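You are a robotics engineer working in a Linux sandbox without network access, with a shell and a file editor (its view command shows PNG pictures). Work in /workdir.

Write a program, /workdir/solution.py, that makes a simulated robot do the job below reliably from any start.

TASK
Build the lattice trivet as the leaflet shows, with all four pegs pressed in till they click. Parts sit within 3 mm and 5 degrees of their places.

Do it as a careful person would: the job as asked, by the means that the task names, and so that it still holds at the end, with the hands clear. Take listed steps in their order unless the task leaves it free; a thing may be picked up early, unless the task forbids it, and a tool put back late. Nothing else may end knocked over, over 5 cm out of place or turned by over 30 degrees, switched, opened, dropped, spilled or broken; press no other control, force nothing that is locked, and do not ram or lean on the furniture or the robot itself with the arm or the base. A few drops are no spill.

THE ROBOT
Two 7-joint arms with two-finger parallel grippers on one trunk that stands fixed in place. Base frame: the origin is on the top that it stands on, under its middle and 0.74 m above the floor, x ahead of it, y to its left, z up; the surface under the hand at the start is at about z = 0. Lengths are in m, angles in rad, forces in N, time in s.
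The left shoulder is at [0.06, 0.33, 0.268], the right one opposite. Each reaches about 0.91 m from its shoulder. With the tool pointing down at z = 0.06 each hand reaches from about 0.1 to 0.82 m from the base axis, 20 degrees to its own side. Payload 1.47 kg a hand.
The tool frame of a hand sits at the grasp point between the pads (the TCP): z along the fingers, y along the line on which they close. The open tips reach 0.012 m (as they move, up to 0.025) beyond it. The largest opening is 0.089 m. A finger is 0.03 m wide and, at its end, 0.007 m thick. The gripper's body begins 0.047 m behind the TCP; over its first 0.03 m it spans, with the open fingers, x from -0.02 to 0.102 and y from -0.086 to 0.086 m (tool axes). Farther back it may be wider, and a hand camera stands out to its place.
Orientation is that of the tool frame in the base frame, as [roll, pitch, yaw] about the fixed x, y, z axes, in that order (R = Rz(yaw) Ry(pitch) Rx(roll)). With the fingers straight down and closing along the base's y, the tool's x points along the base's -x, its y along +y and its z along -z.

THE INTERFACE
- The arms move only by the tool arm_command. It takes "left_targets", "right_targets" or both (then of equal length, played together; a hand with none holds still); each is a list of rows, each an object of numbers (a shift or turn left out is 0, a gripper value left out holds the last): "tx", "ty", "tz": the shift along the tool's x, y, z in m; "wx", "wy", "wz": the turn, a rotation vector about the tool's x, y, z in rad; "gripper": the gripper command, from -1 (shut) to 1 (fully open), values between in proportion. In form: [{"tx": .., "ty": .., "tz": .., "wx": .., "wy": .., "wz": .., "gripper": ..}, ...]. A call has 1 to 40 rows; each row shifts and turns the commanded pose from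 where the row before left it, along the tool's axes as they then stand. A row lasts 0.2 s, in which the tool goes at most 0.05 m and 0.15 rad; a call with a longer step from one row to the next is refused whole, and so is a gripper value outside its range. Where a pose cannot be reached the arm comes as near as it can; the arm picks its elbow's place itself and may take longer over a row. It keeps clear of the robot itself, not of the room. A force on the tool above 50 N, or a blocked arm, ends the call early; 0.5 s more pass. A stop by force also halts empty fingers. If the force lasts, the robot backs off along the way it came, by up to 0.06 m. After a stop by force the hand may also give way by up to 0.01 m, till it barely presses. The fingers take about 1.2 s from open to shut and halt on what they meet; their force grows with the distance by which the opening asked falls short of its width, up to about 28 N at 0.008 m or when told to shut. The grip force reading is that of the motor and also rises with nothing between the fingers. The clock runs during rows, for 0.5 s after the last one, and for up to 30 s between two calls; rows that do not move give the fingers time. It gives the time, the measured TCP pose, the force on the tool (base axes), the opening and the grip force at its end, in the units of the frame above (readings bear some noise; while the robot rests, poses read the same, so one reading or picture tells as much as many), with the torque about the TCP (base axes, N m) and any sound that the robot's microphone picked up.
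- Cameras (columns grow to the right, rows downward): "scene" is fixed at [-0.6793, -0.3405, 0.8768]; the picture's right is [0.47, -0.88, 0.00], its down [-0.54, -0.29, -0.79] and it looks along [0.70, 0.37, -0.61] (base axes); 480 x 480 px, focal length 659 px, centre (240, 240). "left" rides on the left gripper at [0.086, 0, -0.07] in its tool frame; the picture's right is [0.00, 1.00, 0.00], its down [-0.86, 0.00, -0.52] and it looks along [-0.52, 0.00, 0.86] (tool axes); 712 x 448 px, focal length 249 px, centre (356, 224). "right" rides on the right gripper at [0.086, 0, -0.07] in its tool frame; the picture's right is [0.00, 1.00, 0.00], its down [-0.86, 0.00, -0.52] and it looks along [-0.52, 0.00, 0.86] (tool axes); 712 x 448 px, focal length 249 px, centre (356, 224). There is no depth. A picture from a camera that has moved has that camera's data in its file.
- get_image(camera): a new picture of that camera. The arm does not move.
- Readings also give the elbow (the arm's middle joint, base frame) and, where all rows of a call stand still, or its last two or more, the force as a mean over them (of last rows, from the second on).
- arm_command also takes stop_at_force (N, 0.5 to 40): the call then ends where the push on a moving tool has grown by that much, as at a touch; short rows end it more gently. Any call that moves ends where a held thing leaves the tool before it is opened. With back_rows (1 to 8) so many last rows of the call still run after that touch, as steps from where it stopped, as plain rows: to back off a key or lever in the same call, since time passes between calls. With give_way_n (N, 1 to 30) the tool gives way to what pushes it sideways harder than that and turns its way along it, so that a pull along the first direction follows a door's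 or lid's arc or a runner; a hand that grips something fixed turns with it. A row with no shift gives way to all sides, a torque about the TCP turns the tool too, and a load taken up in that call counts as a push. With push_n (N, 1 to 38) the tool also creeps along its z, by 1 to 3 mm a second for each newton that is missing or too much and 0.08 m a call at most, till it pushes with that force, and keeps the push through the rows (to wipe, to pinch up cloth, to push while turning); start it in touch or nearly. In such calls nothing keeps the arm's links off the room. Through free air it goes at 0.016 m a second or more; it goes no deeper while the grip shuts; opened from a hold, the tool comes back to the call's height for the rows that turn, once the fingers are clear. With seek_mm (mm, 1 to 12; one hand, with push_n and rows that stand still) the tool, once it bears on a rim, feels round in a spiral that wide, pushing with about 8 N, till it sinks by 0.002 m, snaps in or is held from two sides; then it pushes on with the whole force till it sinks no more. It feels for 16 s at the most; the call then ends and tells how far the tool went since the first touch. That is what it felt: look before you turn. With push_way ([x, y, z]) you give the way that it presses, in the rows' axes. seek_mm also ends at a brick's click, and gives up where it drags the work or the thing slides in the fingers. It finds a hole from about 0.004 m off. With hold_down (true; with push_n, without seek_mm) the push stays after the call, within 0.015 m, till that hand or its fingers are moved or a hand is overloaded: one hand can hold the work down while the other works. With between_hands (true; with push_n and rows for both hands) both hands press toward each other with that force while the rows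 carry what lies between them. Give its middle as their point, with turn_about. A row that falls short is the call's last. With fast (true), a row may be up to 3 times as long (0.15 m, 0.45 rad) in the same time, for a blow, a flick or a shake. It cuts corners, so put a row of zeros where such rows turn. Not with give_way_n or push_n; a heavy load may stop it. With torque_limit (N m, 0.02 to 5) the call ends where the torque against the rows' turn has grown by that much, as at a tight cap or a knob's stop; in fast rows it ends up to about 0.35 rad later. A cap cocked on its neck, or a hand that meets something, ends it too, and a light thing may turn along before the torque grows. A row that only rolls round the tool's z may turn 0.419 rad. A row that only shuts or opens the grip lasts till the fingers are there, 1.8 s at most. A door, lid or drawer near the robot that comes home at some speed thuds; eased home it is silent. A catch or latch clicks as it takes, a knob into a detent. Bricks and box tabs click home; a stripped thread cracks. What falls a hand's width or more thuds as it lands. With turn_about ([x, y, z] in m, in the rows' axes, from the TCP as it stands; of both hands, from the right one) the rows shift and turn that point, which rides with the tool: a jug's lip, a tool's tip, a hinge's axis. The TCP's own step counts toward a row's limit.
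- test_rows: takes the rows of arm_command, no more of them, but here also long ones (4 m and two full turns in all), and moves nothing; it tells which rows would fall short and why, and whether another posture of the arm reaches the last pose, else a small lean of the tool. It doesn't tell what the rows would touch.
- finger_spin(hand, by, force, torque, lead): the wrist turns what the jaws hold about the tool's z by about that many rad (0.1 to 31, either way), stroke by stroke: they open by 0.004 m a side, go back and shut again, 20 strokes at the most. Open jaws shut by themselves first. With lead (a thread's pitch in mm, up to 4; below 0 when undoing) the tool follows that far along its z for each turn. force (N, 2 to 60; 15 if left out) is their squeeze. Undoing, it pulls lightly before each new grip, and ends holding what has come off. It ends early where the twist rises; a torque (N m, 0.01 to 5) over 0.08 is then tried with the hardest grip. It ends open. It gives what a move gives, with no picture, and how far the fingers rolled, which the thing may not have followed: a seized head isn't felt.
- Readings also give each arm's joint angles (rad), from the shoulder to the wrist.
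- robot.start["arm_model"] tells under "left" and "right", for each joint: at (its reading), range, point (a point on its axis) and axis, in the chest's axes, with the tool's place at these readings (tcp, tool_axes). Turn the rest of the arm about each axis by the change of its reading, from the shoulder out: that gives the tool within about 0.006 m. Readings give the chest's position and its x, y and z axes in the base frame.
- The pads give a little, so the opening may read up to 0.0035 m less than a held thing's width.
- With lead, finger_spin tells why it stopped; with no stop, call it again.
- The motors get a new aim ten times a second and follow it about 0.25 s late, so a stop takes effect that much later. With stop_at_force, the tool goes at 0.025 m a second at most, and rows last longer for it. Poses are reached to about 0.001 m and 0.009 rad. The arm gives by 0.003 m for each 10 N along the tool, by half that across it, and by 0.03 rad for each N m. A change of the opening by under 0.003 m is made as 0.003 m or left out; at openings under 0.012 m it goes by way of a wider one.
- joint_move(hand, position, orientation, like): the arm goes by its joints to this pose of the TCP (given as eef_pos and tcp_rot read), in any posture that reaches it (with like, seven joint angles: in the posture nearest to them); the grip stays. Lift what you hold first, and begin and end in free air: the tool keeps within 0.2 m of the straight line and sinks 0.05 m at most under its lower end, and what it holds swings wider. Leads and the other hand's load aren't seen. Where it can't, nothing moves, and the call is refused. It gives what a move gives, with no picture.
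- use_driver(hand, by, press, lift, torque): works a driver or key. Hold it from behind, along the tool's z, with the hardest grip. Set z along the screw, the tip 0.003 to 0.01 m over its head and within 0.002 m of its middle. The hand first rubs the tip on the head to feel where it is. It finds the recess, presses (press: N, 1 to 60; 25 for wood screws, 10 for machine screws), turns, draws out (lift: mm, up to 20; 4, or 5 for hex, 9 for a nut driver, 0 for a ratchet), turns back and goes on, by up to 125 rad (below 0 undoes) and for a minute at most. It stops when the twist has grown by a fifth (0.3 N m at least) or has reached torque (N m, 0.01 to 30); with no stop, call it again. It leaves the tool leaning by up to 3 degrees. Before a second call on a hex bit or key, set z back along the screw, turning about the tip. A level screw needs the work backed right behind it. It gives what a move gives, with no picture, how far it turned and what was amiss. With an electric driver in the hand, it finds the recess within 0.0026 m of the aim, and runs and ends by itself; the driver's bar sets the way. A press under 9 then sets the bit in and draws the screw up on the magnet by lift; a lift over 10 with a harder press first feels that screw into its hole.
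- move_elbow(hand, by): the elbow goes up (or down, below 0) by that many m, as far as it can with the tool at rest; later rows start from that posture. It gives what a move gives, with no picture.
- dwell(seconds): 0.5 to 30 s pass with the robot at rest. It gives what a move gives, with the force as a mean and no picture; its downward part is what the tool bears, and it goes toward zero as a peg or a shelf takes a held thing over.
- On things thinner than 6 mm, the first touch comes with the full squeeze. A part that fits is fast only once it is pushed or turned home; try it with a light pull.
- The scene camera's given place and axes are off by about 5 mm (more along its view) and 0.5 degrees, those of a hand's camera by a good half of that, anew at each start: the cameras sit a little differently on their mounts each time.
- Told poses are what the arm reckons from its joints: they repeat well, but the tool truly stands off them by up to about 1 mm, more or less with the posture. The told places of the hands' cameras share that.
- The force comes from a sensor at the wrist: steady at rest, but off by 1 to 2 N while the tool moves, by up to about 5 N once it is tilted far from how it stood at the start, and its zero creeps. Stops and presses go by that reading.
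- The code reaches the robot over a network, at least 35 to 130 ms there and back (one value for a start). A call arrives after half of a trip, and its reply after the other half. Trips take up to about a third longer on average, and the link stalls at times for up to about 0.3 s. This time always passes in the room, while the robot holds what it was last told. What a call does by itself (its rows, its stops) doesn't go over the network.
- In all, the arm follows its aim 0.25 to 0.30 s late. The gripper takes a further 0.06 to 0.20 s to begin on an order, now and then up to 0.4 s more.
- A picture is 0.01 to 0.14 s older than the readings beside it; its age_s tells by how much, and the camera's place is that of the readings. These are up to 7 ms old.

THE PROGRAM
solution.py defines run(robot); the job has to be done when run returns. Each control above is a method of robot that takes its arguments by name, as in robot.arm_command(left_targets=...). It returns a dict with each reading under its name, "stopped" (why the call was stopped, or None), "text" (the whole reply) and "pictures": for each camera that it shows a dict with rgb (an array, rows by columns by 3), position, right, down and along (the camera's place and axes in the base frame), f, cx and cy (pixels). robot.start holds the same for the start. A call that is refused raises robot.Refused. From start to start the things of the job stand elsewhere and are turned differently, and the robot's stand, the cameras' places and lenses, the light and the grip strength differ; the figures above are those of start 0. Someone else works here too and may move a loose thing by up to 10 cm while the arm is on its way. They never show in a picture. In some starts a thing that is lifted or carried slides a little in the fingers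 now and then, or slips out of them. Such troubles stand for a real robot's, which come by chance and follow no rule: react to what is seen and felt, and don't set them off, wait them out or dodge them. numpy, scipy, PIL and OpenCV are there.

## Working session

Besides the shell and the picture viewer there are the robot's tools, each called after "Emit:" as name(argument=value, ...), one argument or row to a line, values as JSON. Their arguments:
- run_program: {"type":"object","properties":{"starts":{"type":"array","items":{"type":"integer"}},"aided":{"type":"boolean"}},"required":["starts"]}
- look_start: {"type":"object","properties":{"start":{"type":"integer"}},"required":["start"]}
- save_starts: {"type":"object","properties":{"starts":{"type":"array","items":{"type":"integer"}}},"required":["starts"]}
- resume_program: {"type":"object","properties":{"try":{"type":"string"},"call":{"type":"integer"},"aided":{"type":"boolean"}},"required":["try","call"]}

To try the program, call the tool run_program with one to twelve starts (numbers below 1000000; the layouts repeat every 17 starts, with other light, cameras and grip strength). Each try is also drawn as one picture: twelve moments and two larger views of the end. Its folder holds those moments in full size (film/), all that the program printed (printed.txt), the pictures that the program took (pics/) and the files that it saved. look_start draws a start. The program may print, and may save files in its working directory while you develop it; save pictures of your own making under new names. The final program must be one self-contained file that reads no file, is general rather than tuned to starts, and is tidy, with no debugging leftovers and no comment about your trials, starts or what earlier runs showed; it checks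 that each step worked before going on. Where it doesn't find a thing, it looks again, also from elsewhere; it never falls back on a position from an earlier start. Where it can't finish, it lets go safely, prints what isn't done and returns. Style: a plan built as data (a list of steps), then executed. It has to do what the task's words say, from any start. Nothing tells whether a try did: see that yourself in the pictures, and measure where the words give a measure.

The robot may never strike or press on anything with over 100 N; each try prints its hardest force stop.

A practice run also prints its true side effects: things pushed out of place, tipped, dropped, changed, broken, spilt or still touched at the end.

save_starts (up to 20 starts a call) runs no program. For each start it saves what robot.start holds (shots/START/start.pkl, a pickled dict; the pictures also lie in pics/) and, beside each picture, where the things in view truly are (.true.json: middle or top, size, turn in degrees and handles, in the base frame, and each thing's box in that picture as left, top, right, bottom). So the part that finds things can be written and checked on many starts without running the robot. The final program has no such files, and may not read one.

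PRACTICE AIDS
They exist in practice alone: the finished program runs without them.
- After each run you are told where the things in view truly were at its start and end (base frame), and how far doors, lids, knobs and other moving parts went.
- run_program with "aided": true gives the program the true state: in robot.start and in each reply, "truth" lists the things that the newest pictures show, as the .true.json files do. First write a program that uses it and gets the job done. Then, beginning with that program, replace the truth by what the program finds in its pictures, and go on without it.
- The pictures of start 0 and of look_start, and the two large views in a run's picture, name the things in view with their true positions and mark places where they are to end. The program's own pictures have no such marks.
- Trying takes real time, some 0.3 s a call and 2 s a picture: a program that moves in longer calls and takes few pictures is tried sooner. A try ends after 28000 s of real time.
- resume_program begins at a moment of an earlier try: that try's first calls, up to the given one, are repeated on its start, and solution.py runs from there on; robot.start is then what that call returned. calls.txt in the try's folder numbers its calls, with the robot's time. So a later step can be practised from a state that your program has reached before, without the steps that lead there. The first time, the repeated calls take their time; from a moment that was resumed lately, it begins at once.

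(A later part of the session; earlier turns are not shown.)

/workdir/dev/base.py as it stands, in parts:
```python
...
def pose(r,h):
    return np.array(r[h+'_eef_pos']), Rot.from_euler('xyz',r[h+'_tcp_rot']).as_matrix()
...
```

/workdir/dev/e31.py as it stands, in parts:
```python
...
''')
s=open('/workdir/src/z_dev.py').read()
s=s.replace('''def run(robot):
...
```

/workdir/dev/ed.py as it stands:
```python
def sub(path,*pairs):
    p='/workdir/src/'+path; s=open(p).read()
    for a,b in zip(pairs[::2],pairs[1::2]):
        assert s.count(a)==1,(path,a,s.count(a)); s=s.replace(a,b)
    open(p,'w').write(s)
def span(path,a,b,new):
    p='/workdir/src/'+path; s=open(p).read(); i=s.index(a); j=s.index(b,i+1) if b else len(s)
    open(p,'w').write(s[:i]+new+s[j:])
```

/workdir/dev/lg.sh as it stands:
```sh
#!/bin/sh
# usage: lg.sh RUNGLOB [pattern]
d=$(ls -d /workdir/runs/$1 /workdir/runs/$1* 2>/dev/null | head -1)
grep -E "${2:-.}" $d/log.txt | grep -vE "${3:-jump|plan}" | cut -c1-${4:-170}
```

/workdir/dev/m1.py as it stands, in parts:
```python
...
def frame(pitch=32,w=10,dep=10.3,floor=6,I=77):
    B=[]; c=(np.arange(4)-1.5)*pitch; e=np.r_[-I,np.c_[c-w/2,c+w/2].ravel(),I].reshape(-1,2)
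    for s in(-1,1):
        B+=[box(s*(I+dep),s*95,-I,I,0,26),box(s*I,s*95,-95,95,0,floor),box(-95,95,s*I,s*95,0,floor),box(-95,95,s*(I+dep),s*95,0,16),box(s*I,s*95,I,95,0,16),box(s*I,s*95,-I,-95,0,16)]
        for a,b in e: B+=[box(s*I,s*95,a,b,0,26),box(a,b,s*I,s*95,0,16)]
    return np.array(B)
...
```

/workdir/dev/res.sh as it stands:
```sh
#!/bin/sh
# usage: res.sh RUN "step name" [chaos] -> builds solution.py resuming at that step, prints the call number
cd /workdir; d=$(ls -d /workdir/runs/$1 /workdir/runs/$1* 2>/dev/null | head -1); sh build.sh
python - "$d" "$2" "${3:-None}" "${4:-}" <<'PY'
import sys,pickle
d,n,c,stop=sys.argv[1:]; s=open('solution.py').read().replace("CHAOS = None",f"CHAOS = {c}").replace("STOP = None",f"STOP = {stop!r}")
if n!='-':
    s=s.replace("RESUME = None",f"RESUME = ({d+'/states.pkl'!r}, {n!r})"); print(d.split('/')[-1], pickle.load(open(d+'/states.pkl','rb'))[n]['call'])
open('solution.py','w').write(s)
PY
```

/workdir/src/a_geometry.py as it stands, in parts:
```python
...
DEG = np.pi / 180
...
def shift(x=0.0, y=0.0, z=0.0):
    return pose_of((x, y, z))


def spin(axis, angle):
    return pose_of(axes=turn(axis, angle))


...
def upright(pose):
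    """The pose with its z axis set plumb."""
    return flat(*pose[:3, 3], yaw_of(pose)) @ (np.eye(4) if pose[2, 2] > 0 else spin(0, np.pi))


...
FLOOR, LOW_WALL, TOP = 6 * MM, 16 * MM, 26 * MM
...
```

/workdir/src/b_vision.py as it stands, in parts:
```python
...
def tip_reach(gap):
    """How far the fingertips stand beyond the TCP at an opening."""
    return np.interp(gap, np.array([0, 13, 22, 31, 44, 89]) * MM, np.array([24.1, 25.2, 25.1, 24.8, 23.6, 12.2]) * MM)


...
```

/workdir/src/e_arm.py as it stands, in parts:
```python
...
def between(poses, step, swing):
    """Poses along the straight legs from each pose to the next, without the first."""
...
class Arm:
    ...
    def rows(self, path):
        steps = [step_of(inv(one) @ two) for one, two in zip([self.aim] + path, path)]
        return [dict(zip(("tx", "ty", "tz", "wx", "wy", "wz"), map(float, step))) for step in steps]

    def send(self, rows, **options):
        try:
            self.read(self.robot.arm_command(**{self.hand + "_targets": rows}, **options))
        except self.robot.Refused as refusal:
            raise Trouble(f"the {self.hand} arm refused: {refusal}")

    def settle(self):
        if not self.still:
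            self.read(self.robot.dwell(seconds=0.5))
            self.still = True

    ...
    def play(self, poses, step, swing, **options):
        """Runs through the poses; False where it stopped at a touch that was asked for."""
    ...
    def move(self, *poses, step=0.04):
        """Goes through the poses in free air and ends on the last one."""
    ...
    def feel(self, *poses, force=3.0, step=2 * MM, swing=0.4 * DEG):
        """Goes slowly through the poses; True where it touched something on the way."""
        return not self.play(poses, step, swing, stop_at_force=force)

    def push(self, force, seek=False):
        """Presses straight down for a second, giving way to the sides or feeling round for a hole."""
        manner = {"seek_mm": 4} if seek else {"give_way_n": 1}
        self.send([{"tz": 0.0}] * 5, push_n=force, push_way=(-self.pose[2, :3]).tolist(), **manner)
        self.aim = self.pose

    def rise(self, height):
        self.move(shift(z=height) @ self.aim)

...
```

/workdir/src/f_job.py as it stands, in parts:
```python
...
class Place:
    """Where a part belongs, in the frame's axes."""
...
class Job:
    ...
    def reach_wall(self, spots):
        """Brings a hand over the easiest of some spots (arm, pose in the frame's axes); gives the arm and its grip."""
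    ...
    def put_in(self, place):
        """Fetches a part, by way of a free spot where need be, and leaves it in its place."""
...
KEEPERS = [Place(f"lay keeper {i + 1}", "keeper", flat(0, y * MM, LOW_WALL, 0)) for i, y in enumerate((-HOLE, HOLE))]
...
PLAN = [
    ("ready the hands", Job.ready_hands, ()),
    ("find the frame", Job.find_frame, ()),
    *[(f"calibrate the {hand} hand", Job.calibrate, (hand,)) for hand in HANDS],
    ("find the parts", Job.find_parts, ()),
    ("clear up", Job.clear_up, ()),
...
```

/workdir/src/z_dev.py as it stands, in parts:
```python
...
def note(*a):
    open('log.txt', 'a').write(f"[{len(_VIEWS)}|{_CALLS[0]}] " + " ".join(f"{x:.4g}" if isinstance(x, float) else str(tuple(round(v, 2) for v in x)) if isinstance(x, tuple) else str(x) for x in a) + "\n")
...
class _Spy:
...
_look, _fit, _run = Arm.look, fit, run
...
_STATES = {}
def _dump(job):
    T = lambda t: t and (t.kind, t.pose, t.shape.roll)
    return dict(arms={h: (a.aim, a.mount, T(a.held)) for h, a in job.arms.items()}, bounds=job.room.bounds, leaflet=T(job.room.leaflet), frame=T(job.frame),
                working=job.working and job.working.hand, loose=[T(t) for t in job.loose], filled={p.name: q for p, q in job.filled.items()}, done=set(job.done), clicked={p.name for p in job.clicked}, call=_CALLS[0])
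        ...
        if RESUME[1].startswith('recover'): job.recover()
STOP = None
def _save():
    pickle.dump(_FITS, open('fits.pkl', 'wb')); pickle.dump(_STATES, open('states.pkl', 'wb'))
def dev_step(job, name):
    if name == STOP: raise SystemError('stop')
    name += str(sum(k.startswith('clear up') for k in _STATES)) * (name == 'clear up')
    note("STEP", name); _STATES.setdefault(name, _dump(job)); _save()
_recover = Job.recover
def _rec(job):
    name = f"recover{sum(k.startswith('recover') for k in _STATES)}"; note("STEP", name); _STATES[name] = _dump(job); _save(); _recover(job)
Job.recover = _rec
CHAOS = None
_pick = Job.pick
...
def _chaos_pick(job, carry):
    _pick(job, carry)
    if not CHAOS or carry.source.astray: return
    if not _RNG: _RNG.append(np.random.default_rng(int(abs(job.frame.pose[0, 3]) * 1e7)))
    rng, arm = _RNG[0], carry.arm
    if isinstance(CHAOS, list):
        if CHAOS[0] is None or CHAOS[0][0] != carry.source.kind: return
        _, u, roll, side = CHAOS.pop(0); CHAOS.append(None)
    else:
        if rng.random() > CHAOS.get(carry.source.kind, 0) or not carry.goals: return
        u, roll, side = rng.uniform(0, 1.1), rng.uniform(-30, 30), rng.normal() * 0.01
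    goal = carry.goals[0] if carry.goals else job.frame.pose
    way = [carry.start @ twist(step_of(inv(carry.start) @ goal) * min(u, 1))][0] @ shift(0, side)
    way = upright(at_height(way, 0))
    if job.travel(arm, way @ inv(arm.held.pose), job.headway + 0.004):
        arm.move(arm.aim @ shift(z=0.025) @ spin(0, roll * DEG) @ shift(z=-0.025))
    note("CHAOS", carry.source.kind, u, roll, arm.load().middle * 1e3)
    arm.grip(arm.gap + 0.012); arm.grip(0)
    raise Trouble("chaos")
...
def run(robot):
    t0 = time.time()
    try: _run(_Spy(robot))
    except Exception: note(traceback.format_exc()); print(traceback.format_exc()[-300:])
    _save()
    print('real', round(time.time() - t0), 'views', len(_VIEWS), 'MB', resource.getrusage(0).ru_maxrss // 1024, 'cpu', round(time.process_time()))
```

```bash
cd /workdir/dev && python - <<'E'
from ed import *
sub('z_dev.py',
'''    if name == STOP: raise SystemError('stop')
''','''    if name == STOP: raise SystemError('stop')
    if CHAOS == 'swing' and name in ('start peg 2', 'start peg 4') and name not in _STATES:
        sign = -1 if name[-1] == '2' else 1
        arm, grip = job.reach_wall([(job.working, shift(.06, sign * .086, TOP + tip_reach(0)))]); arm.grip(0)
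        tool = upright(job.frame.pose @ grip); arm.move(shift(z=.01) @ tool); arm.settle(); arm.feel(shift(z=-.0015) @ tool, force=3)
        way = job.frame.pose[:3, 1] * sign * (0.012 if sign < 0 else 0.025)
        arm.play([shift(*way) @ shift(z=-.0003) @ arm.aim], 0.002, .1); arm.rise(.06); note('SWING')
''',
'''    if not CHAOS or carry''','''    if not CHAOS or CHAOS == 'swing' or carry''')
E
sh res.sh 035_start36 "start peg 1" "'swing'"
```

```text
035_start36 642
```

Emit:
resume_program(
  try="035_start36",
  call=642,
  aided=true,
)

```text
start 36: the program ran to its end; ended at 1052 s after 256 calls; force stops 0; side effects: none; picture: runs/036_start36/film.png
truly, at the start (base frame, m): trivet frame middle [0.262, 0.12, 0.013], turned -121.0 degrees; dark slat middle [0.442, 0.159, 0.01], turned -56.0 degrees; pale slat middle [0.171, -0.013, 0.01], turned -40.0 degrees; dark slat middle [0.364, 0.31, 0.01], turned -46.0 degrees; pale slat middle [0.14, -0.052, 0.01], turned -49.0 degrees; dark slat middle [0.497, 0.235, 0.01], turned -46.0 degrees; pale slat middle [0.12, -0.096, 0.01], turned -42.0 degrees; dark slat middle [0.415, 0.377, 0.01], turned -50.0 degrees; pale slat middle [0.087, -0.134, 0.01], turned -56.0 degrees; keeper bar middle [0.613, 0.285, 0.005], turned -68.0 degrees; keeper bar middle [-0.01, -0.129, 0.005], turned -57.0 degrees; black peg middle [0.39, -0.033, 0.019], turned -140.0 degrees; black peg middle [0.351, -0.065, 0.019], turned -140.0 degrees; black peg middle [0.313, -0.096, 0.019], turned -140.0 degrees; black peg middle [0.274, -0.128, 0.019], turned -140.0 degrees; lattice trivet leaflet middle [0.529, -0.131, 0.133], turned -133.0 degrees
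truly, at the end (base frame, m): trivet frame middle [0.281, 0.108, 0.013], turned -127.0 degrees; dark slat middle [0.32, 0.079, 0.016], turned -127.0 degrees; pale slat middle [0.253, 0.07, 0.016], turned 143.0 degrees; dark slat middle [0.294, 0.098, 0.016], turned -127.0 degrees; pale slat middle [0.272, 0.095, 0.016], turned 143.0 degrees; dark slat middle [0.269, 0.118, 0.016], turned -127.0 degrees; pale slat middle [0.291, 0.121, 0.016], turned -37.0 degrees; dark slat middle [0.243, 0.137, 0.016], turned -127.0 degrees; pale slat middle [0.31, 0.146, 0.016], turned -37.0 degrees; keeper bar middle [0.35, 0.056, 0.021], turned -127.0 degrees; keeper bar middle [0.213, 0.16, 0.021], turned -127.0 degrees; black peg middle [0.298, -0.012, 0.021], turned -127.0 degrees; black peg middle [0.161, 0.091, 0.021], turned -82.0 degrees; black peg middle [0.402, 0.125, 0.021], turned -127.0 degrees; lattice trivet leaflet middle [0.529, -0.131, 0.133], turned -133.0 degrees; peg block middle [0.332, -0.08, 0.009], turned -140.0 degrees
real 577 views 23 MB 211 cpu 42
```

```bash
cd /workdir/dev && sh lg.sh 036 'SWING|hole|STEP|entered' xx 120 | head -20
```

```text
[0|643] STEP start peg 1
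[4|668] hole 1 [-0.23  0.5  20.   -0.   -0.01  0.  ]
[4|671] entered [-0.7 -0.5  2.6] [-0.27  0.66 15.    4.3  -3.13 -3.58]
[4|688] SWING
[4|688] STEP start peg 2
[8|716] hole 1 [-0.19  0.72 20.   -0.   -0.02 -0.  ]
[8|719] entered [-1.8 -0.7  2.6] [-0.64  0.51 15.23 -2.48 -2.92 -3.67]
[8|726] STEP start peg 3
[12|752] hole 1 [-0.79 -0.05 20.   -0.   -0.01  0.  ]
[12|755] entered [-1.3 -0.6  1.1] [-0.5  -0.34 14.84 -1.56  0.69  1.77]
[12|771] SWING
[12|771] STEP start peg 4
[16|799] hole 1 [-0.22 -0.33 20.   -0.   -0.02  0.  ]
[16|802] entered [-1.  -0.2  1.2] [-0.15 -0.86 15.15  0.5  -3.57  0.62]
[16|809] STEP press in peg 1
[17|831] STEP press in peg 2
[18|850] STEP press in peg 3
[19|868] STEP press in peg 4
[20|888] STEP check the trivet
[23|897] STEP stand back
```

```bash
cd /workdir/dev && python - <<'E'
from ed import *
sub('z_dev.py',
'''arm.play([shift(*way) @ shift(z=-.0003) @ arm.aim], 0.002, .1); arm.rise(.06)''',
'''arm.push(2); arm.send(arm.rows(between([arm.aim, shift(*way) @ arm.aim], 0.002, .1)), push_n=1.5); arm.aim = arm.pose; arm.rise(.06)''')
E
sh res.sh 035_start36 "start peg 1" "'swing'"
```

```text
035_start36 642
```

Emit:
resume_program(
  try="035_start36",
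  call=642,
  aided=true,
)

```text
start 36: the program ran to its end; ended at 1062 s after 261 calls; force stops 0; side effects: none; picture: runs/037_start36/film.png
truly, at the start (base frame, m): trivet frame middle [0.262, 0.12, 0.013], turned -121.0 degrees; dark slat middle [0.442, 0.159, 0.01], turned -56.0 degrees; pale slat middle [0.171, -0.013, 0.01], turned -40.0 degrees; dark slat middle [0.364, 0.31, 0.01], turned -46.0 degrees; pale slat middle [0.14, -0.052, 0.01], turned -49.0 degrees; dark slat middle [0.497, 0.235, 0.01], turned -46.0 degrees; pale slat middle [0.12, -0.096, 0.01], turned -42.0 degrees; dark slat middle [0.415, 0.377, 0.01], turned -50.0 degrees; pale slat middle [0.087, -0.134, 0.01], turned -56.0 degrees; keeper bar middle [0.613, 0.285, 0.005], turned -68.0 degrees; keeper bar middle [-0.01, -0.129, 0.005], turned -57.0 degrees; black peg middle [0.39, -0.033, 0.019], turned -140.0 degrees; black peg middle [0.351, -0.065, 0.019], turned -140.0 degrees; black peg middle [0.313, -0.096, 0.019], turned -140.0 degrees; black peg middle [0.274, -0.128, 0.019], turned -140.0 degrees; lattice trivet leaflet middle [0.529, -0.131, 0.133], turned -133.0 degrees
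truly, at the end (base frame, m): trivet frame middle [0.283, 0.109, 0.013], turned -128.0 degrees; dark slat middle [0.32, 0.079, 0.016], turned -128.0 degrees; pale slat middle [0.253, 0.071, 0.016], turned 142.0 degrees; dark slat middle [0.295, 0.099, 0.016], turned -128.0 degrees; pale slat middle [0.273, 0.096, 0.016], turned 142.0 degrees; dark slat middle [0.27, 0.118, 0.016], turned -128.0 degrees; pale slat middle [0.292, 0.121, 0.016], turned -38.0 degrees; dark slat middle [0.245, 0.138, 0.016], turned -128.0 degrees; pale slat middle [0.312, 0.147, 0.016], turned -38.0 degrees; keeper bar middle [0.351, 0.056, 0.021], turned -128.0 degrees; keeper bar middle [0.215, 0.162, 0.021], turned -128.0 degrees; black peg middle [0.298, -0.012, 0.021], turned -129.0 degrees; black peg middle [0.162, 0.094, 0.021], turned -83.0 degrees; black peg middle [0.403, 0.124, 0.021], turned -128.0 degrees; lattice trivet leaflet middle [0.529, -0.131, 0.133], turned -133.0 degrees; peg block middle [0.332, -0.08, 0.009], turned -140.0 degrees
real 639 views 23 MB 211 cpu 41
```

```bash
cd /workdir/dev && sh lg.sh 037 'SWING|hole|STEP|square|TROUBLE|hunt|in place lay keeper' xx 130 | head -50
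```

```text
[0|643] STEP start peg 1
[4|668] hole 1 [-0.1   0.58 20.    0.   -0.02  0.  ]
[4|695] SWING
[4|695] STEP start peg 2
[8|723] hole 1 [-0.58  2.4  20.01  0.   -0.02 -0.  ]
[8|733] STEP start peg 3
[12|759] hole 1 [ 0.8  -1.97 19.99 -0.   -0.02  0.  ]
[12|780] SWING
[12|780] STEP start peg 4
[16|808] hole 1 [-0.31 -0.59 20.    0.   -0.01 -0.  ]
[16|817] STEP press in peg 1
[17|836] STEP press in peg 2
[18|855] STEP press in peg 3
[19|873] STEP press in peg 4
[20|893] STEP check the trivet
[23|902] in place lay keeper 1 0.7807 [-0.13 -0.15  0.01 -0.    0.03  5.97]
[23|902] in place lay keeper 2 0.6104 [-0.54  0.21  0.01 -0.    0.02  2.58]
[23|902] STEP stand back
```

```bash
cd /workdir/dev && python - <<'E'
from ed import *
span('z_dev.py',"    if CHAOS == 'swing' and","    name += str(","""    if CHAOS == 'swing' and name == 'lay keeper 1' and name not in _STATES:
        for k, a in zip(KEEPERS, (-4.5, 6)):
            p = Place('x', 'keeper', k.pose @ shift(-.086) @ spin(2, a * DEG) @ shift(.086)); job.put_in(p); del job.filled[p]
            job.filled[k] = k.pose; job.done.add(k.name)
        _STATES[name] = _dump(job); raise _Skip
""")
sub('z_dev.py','STOP = None\n','STOP = None\nclass _Skip(Exception): pass\n',
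'''    try: _run(_Spy(robot))
''','''    try: _run(_Spy(robot))
''')
sub('z_dev.py',"raise _Skip","job.lay_off = True",'class _Skip(Exception): pass\n','''_lay = Job.lay
def _lay2(job, place):
    if getattr(job, 'lay_off', 0): job.lay_off = False; return
    _lay(job, place)
PLAN[:] = [(n, _lay2 if a is _lay else a, x) for n, a, x in PLAN]
''')
E
sh res.sh 035_start34 "lay keeper 1" "'swing'"
```

```text
035_start34 429
```

Emit:
resume_program(
  try="035_start34",
  call=429,
  aided=true,
)

```text
start 34: the program ran to its end; ended at 1207 s after 544 calls; force stops 0; side effects: none; picture: runs/038_start34/film.png
truly, at the start (base frame, m): trivet frame middle [0.303, 0.162, 0.013], turned -138.0 degrees; dark slat middle [0.516, 0.17, 0.01], turned -47.0 degrees; pale slat middle [0.271, -0.001, 0.01], turned -49.0 degrees; dark slat middle [0.486, 0.256, 0.01], turned -50.0 degrees; pale slat middle [0.138, 0.049, 0.01], turned -45.0 degrees; dark slat middle [0.518, 0.296, 0.01], turned -47.0 degrees; pale slat middle [0.244, -0.115, 0.01], turned -37.0 degrees; dark slat middle [0.503, 0.383, 0.01], turned -54.0 degrees; pale slat middle [0.18, -0.13, 0.01], turned -33.0 degrees; keeper bar middle [0.54, 0.444, 0.005], turned -44.0 degrees; keeper bar middle [0.081, -0.166, 0.005], turned -68.0 degrees; black peg middle [0.46, 0.095, 0.019], turned -142.0 degrees; black peg middle [0.421, 0.065, 0.019], turned -142.0 degrees; black peg middle [0.382, 0.034, 0.019], turned -142.0 degrees; black peg middle [0.342, 0.003, 0.019], turned -142.0 degrees; lattice trivet leaflet middle [0.553, -0.078, 0.133], turned -135.0 degrees
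truly, at the end (base frame, m): trivet frame middle [0.305, 0.161, 0.013], turned -137.0 degrees; dark slat middle [0.338, 0.125, 0.016], turned -137.0 degrees; pale slat middle [0.27, 0.128, 0.016], turned -47.0 degrees; dark slat middle [0.316, 0.149, 0.016], turned 43.0 degrees; pale slat middle [0.317, 0.171, 0.016], turned -47.0 degrees; dark slat middle [0.295, 0.172, 0.016], turned 43.0 degrees; pale slat middle [0.294, 0.15, 0.016], turned -47.0 degrees; dark slat middle [0.273, 0.196, 0.016], turned -137.0 degrees; pale slat middle [0.34, 0.193, 0.016], turned -47.0 degrees; keeper bar middle [0.364, 0.098, 0.021], turned 43.0 degrees; keeper bar middle [0.247, 0.224, 0.021], turned 43.0 degrees; black peg middle [0.301, 0.039, 0.021], turned -138.0 degrees; black peg middle [0.184, 0.165, 0.021], turned -138.0 degrees; black peg middle [0.427, 0.156, 0.021], turned -138.0 degrees; black peg middle [0.31, 0.282, 0.021], turned -92.0 degrees; lattice trivet leaflet middle [0.553, -0.078, 0.133], turned -135.0 degrees
start peg 3: the keeper's hole is not to be seen
lay keeper 2: the part does not sit in its place
real 1048 views 76 MB 387 cpu 140
```

```bash
cd /workdir/dev && sh lg.sh 038 'SWING|hole|STEP|square|TROUBLE|hunt|in place lay keeper|Error' xx 130 | head -60
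```

```text
[11|523] STEP lay keeper 1
[11|523] STEP start peg 1
[15|548] hole 1 [ 0.41  0.66 20.    0.   -0.01  0.  ]
[15|558] STEP start peg 2
[19|583] hole 1 [ 0.66 12.8  20.01 -0.    0.01  0.  ]
[19|593] STEP start peg 3
[23|618] hole 0.375 [-6.03 -0.99 19.99  0.    0.01 -0.  ]
[23|618] TROUBLE the keeper's hole is not to be seen
[23|618] STEP recover0
[34|661] in place lay keeper 1 0.6123 [ 0.03 -0.33 -0.02 -0.05 -0.07  5.08]
[34|661] in place lay keeper 2 0.2385 [-0.34 -3.41 -0.04  0.03 -0.16  0.28]
[34|661] STEP clear up0
[34|661] STEP lay keeper 2
[34|671] TROUBLE the part does not sit in its place
[34|671] STEP recover1
[43|703] in place lay keeper 1 0.6317 [ 0.03 -0.33 -0.03 -0.05 -0.01  5.23]
[46|712] in place lay keeper 2 0.1746 [ 1.34 -3.58 -0.03 -0.01  0.11  1.83]
[46|712] hunt keeper 0.9889 0 [221.95 248.28   4.79] 1.186 T[0. 0. 0.] tilt 180
[49|721] hunt keeper 0.9964 0 [221.49 248.56   4.35] 0.8707 T[0. 1. 1.] tilt 180
[49|721] STEP clear up1
[49|721] STEP lay keeper 2
[54|760] in place lay keeper 2 0.8687 [ 1.27  0.82 -0.02  0.   -0.14  6.35]
[54|760] STEP start peg 3
[58|784] hole 1 [-1.42  0.5  20.   -0.    0.01  0.  ]
[60|797] hole 1 [-1.48  0.58 20.    0.    0.01  0.  ]
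[65|837] hole 1 [-1.88 -0.6  19.99  0.    0.02 -0.  ]
[65|847] STEP start peg 4
[69|874] hole 1 [-0.87 -1.32 20.    0.   -0.   -0.  ]
[69|885] STEP press in peg 1
[70|905] STEP press in peg 2
[71|923] STEP press in peg 3
[72|942] STEP press in peg 4
[73|962] STEP check the trivet
[76|972] in place lay keeper 1 0.6066 [-1.11  0.18  0.02  0.01  0.09  0.58]
[76|972] in place lay keeper 2 0.6993 [-0.21  0.02 -0.03 -0.    0.02 -0.21]
[76|972] STEP stand back
```

```bash
cd /workdir && ls && cp -r src old/src6 && sh build.sh && wc -l src/*.py solution.py && df -h /workdir | tail -1 && ls -d runs/* tries/* 2>/dev/null | tail -5; cat build.sh
```

```text
build.sh
dev
old
pics
runs
shots
solution.py
src
start0
   240 src/a_geometry.py
   239 src/b_vision.py
   177 src/c_finding.py
   131 src/c_strays.py
   158 src/d_kinematics.py
   161 src/e_arm.py
   999 src/f_job.py
   108 src/z_dev.py
  2213 solution.py
  4426 total
/dev/vda        252G   12G   70G  14% /
runs/035_start41
runs/035_start46
runs/036_start36
runs/037_start36
runs/038_start34
cd /workdir && cat src/[a-z]_*.py > solution.py && python -c "import ast;ast.parse(open('solution.py').read())"
```

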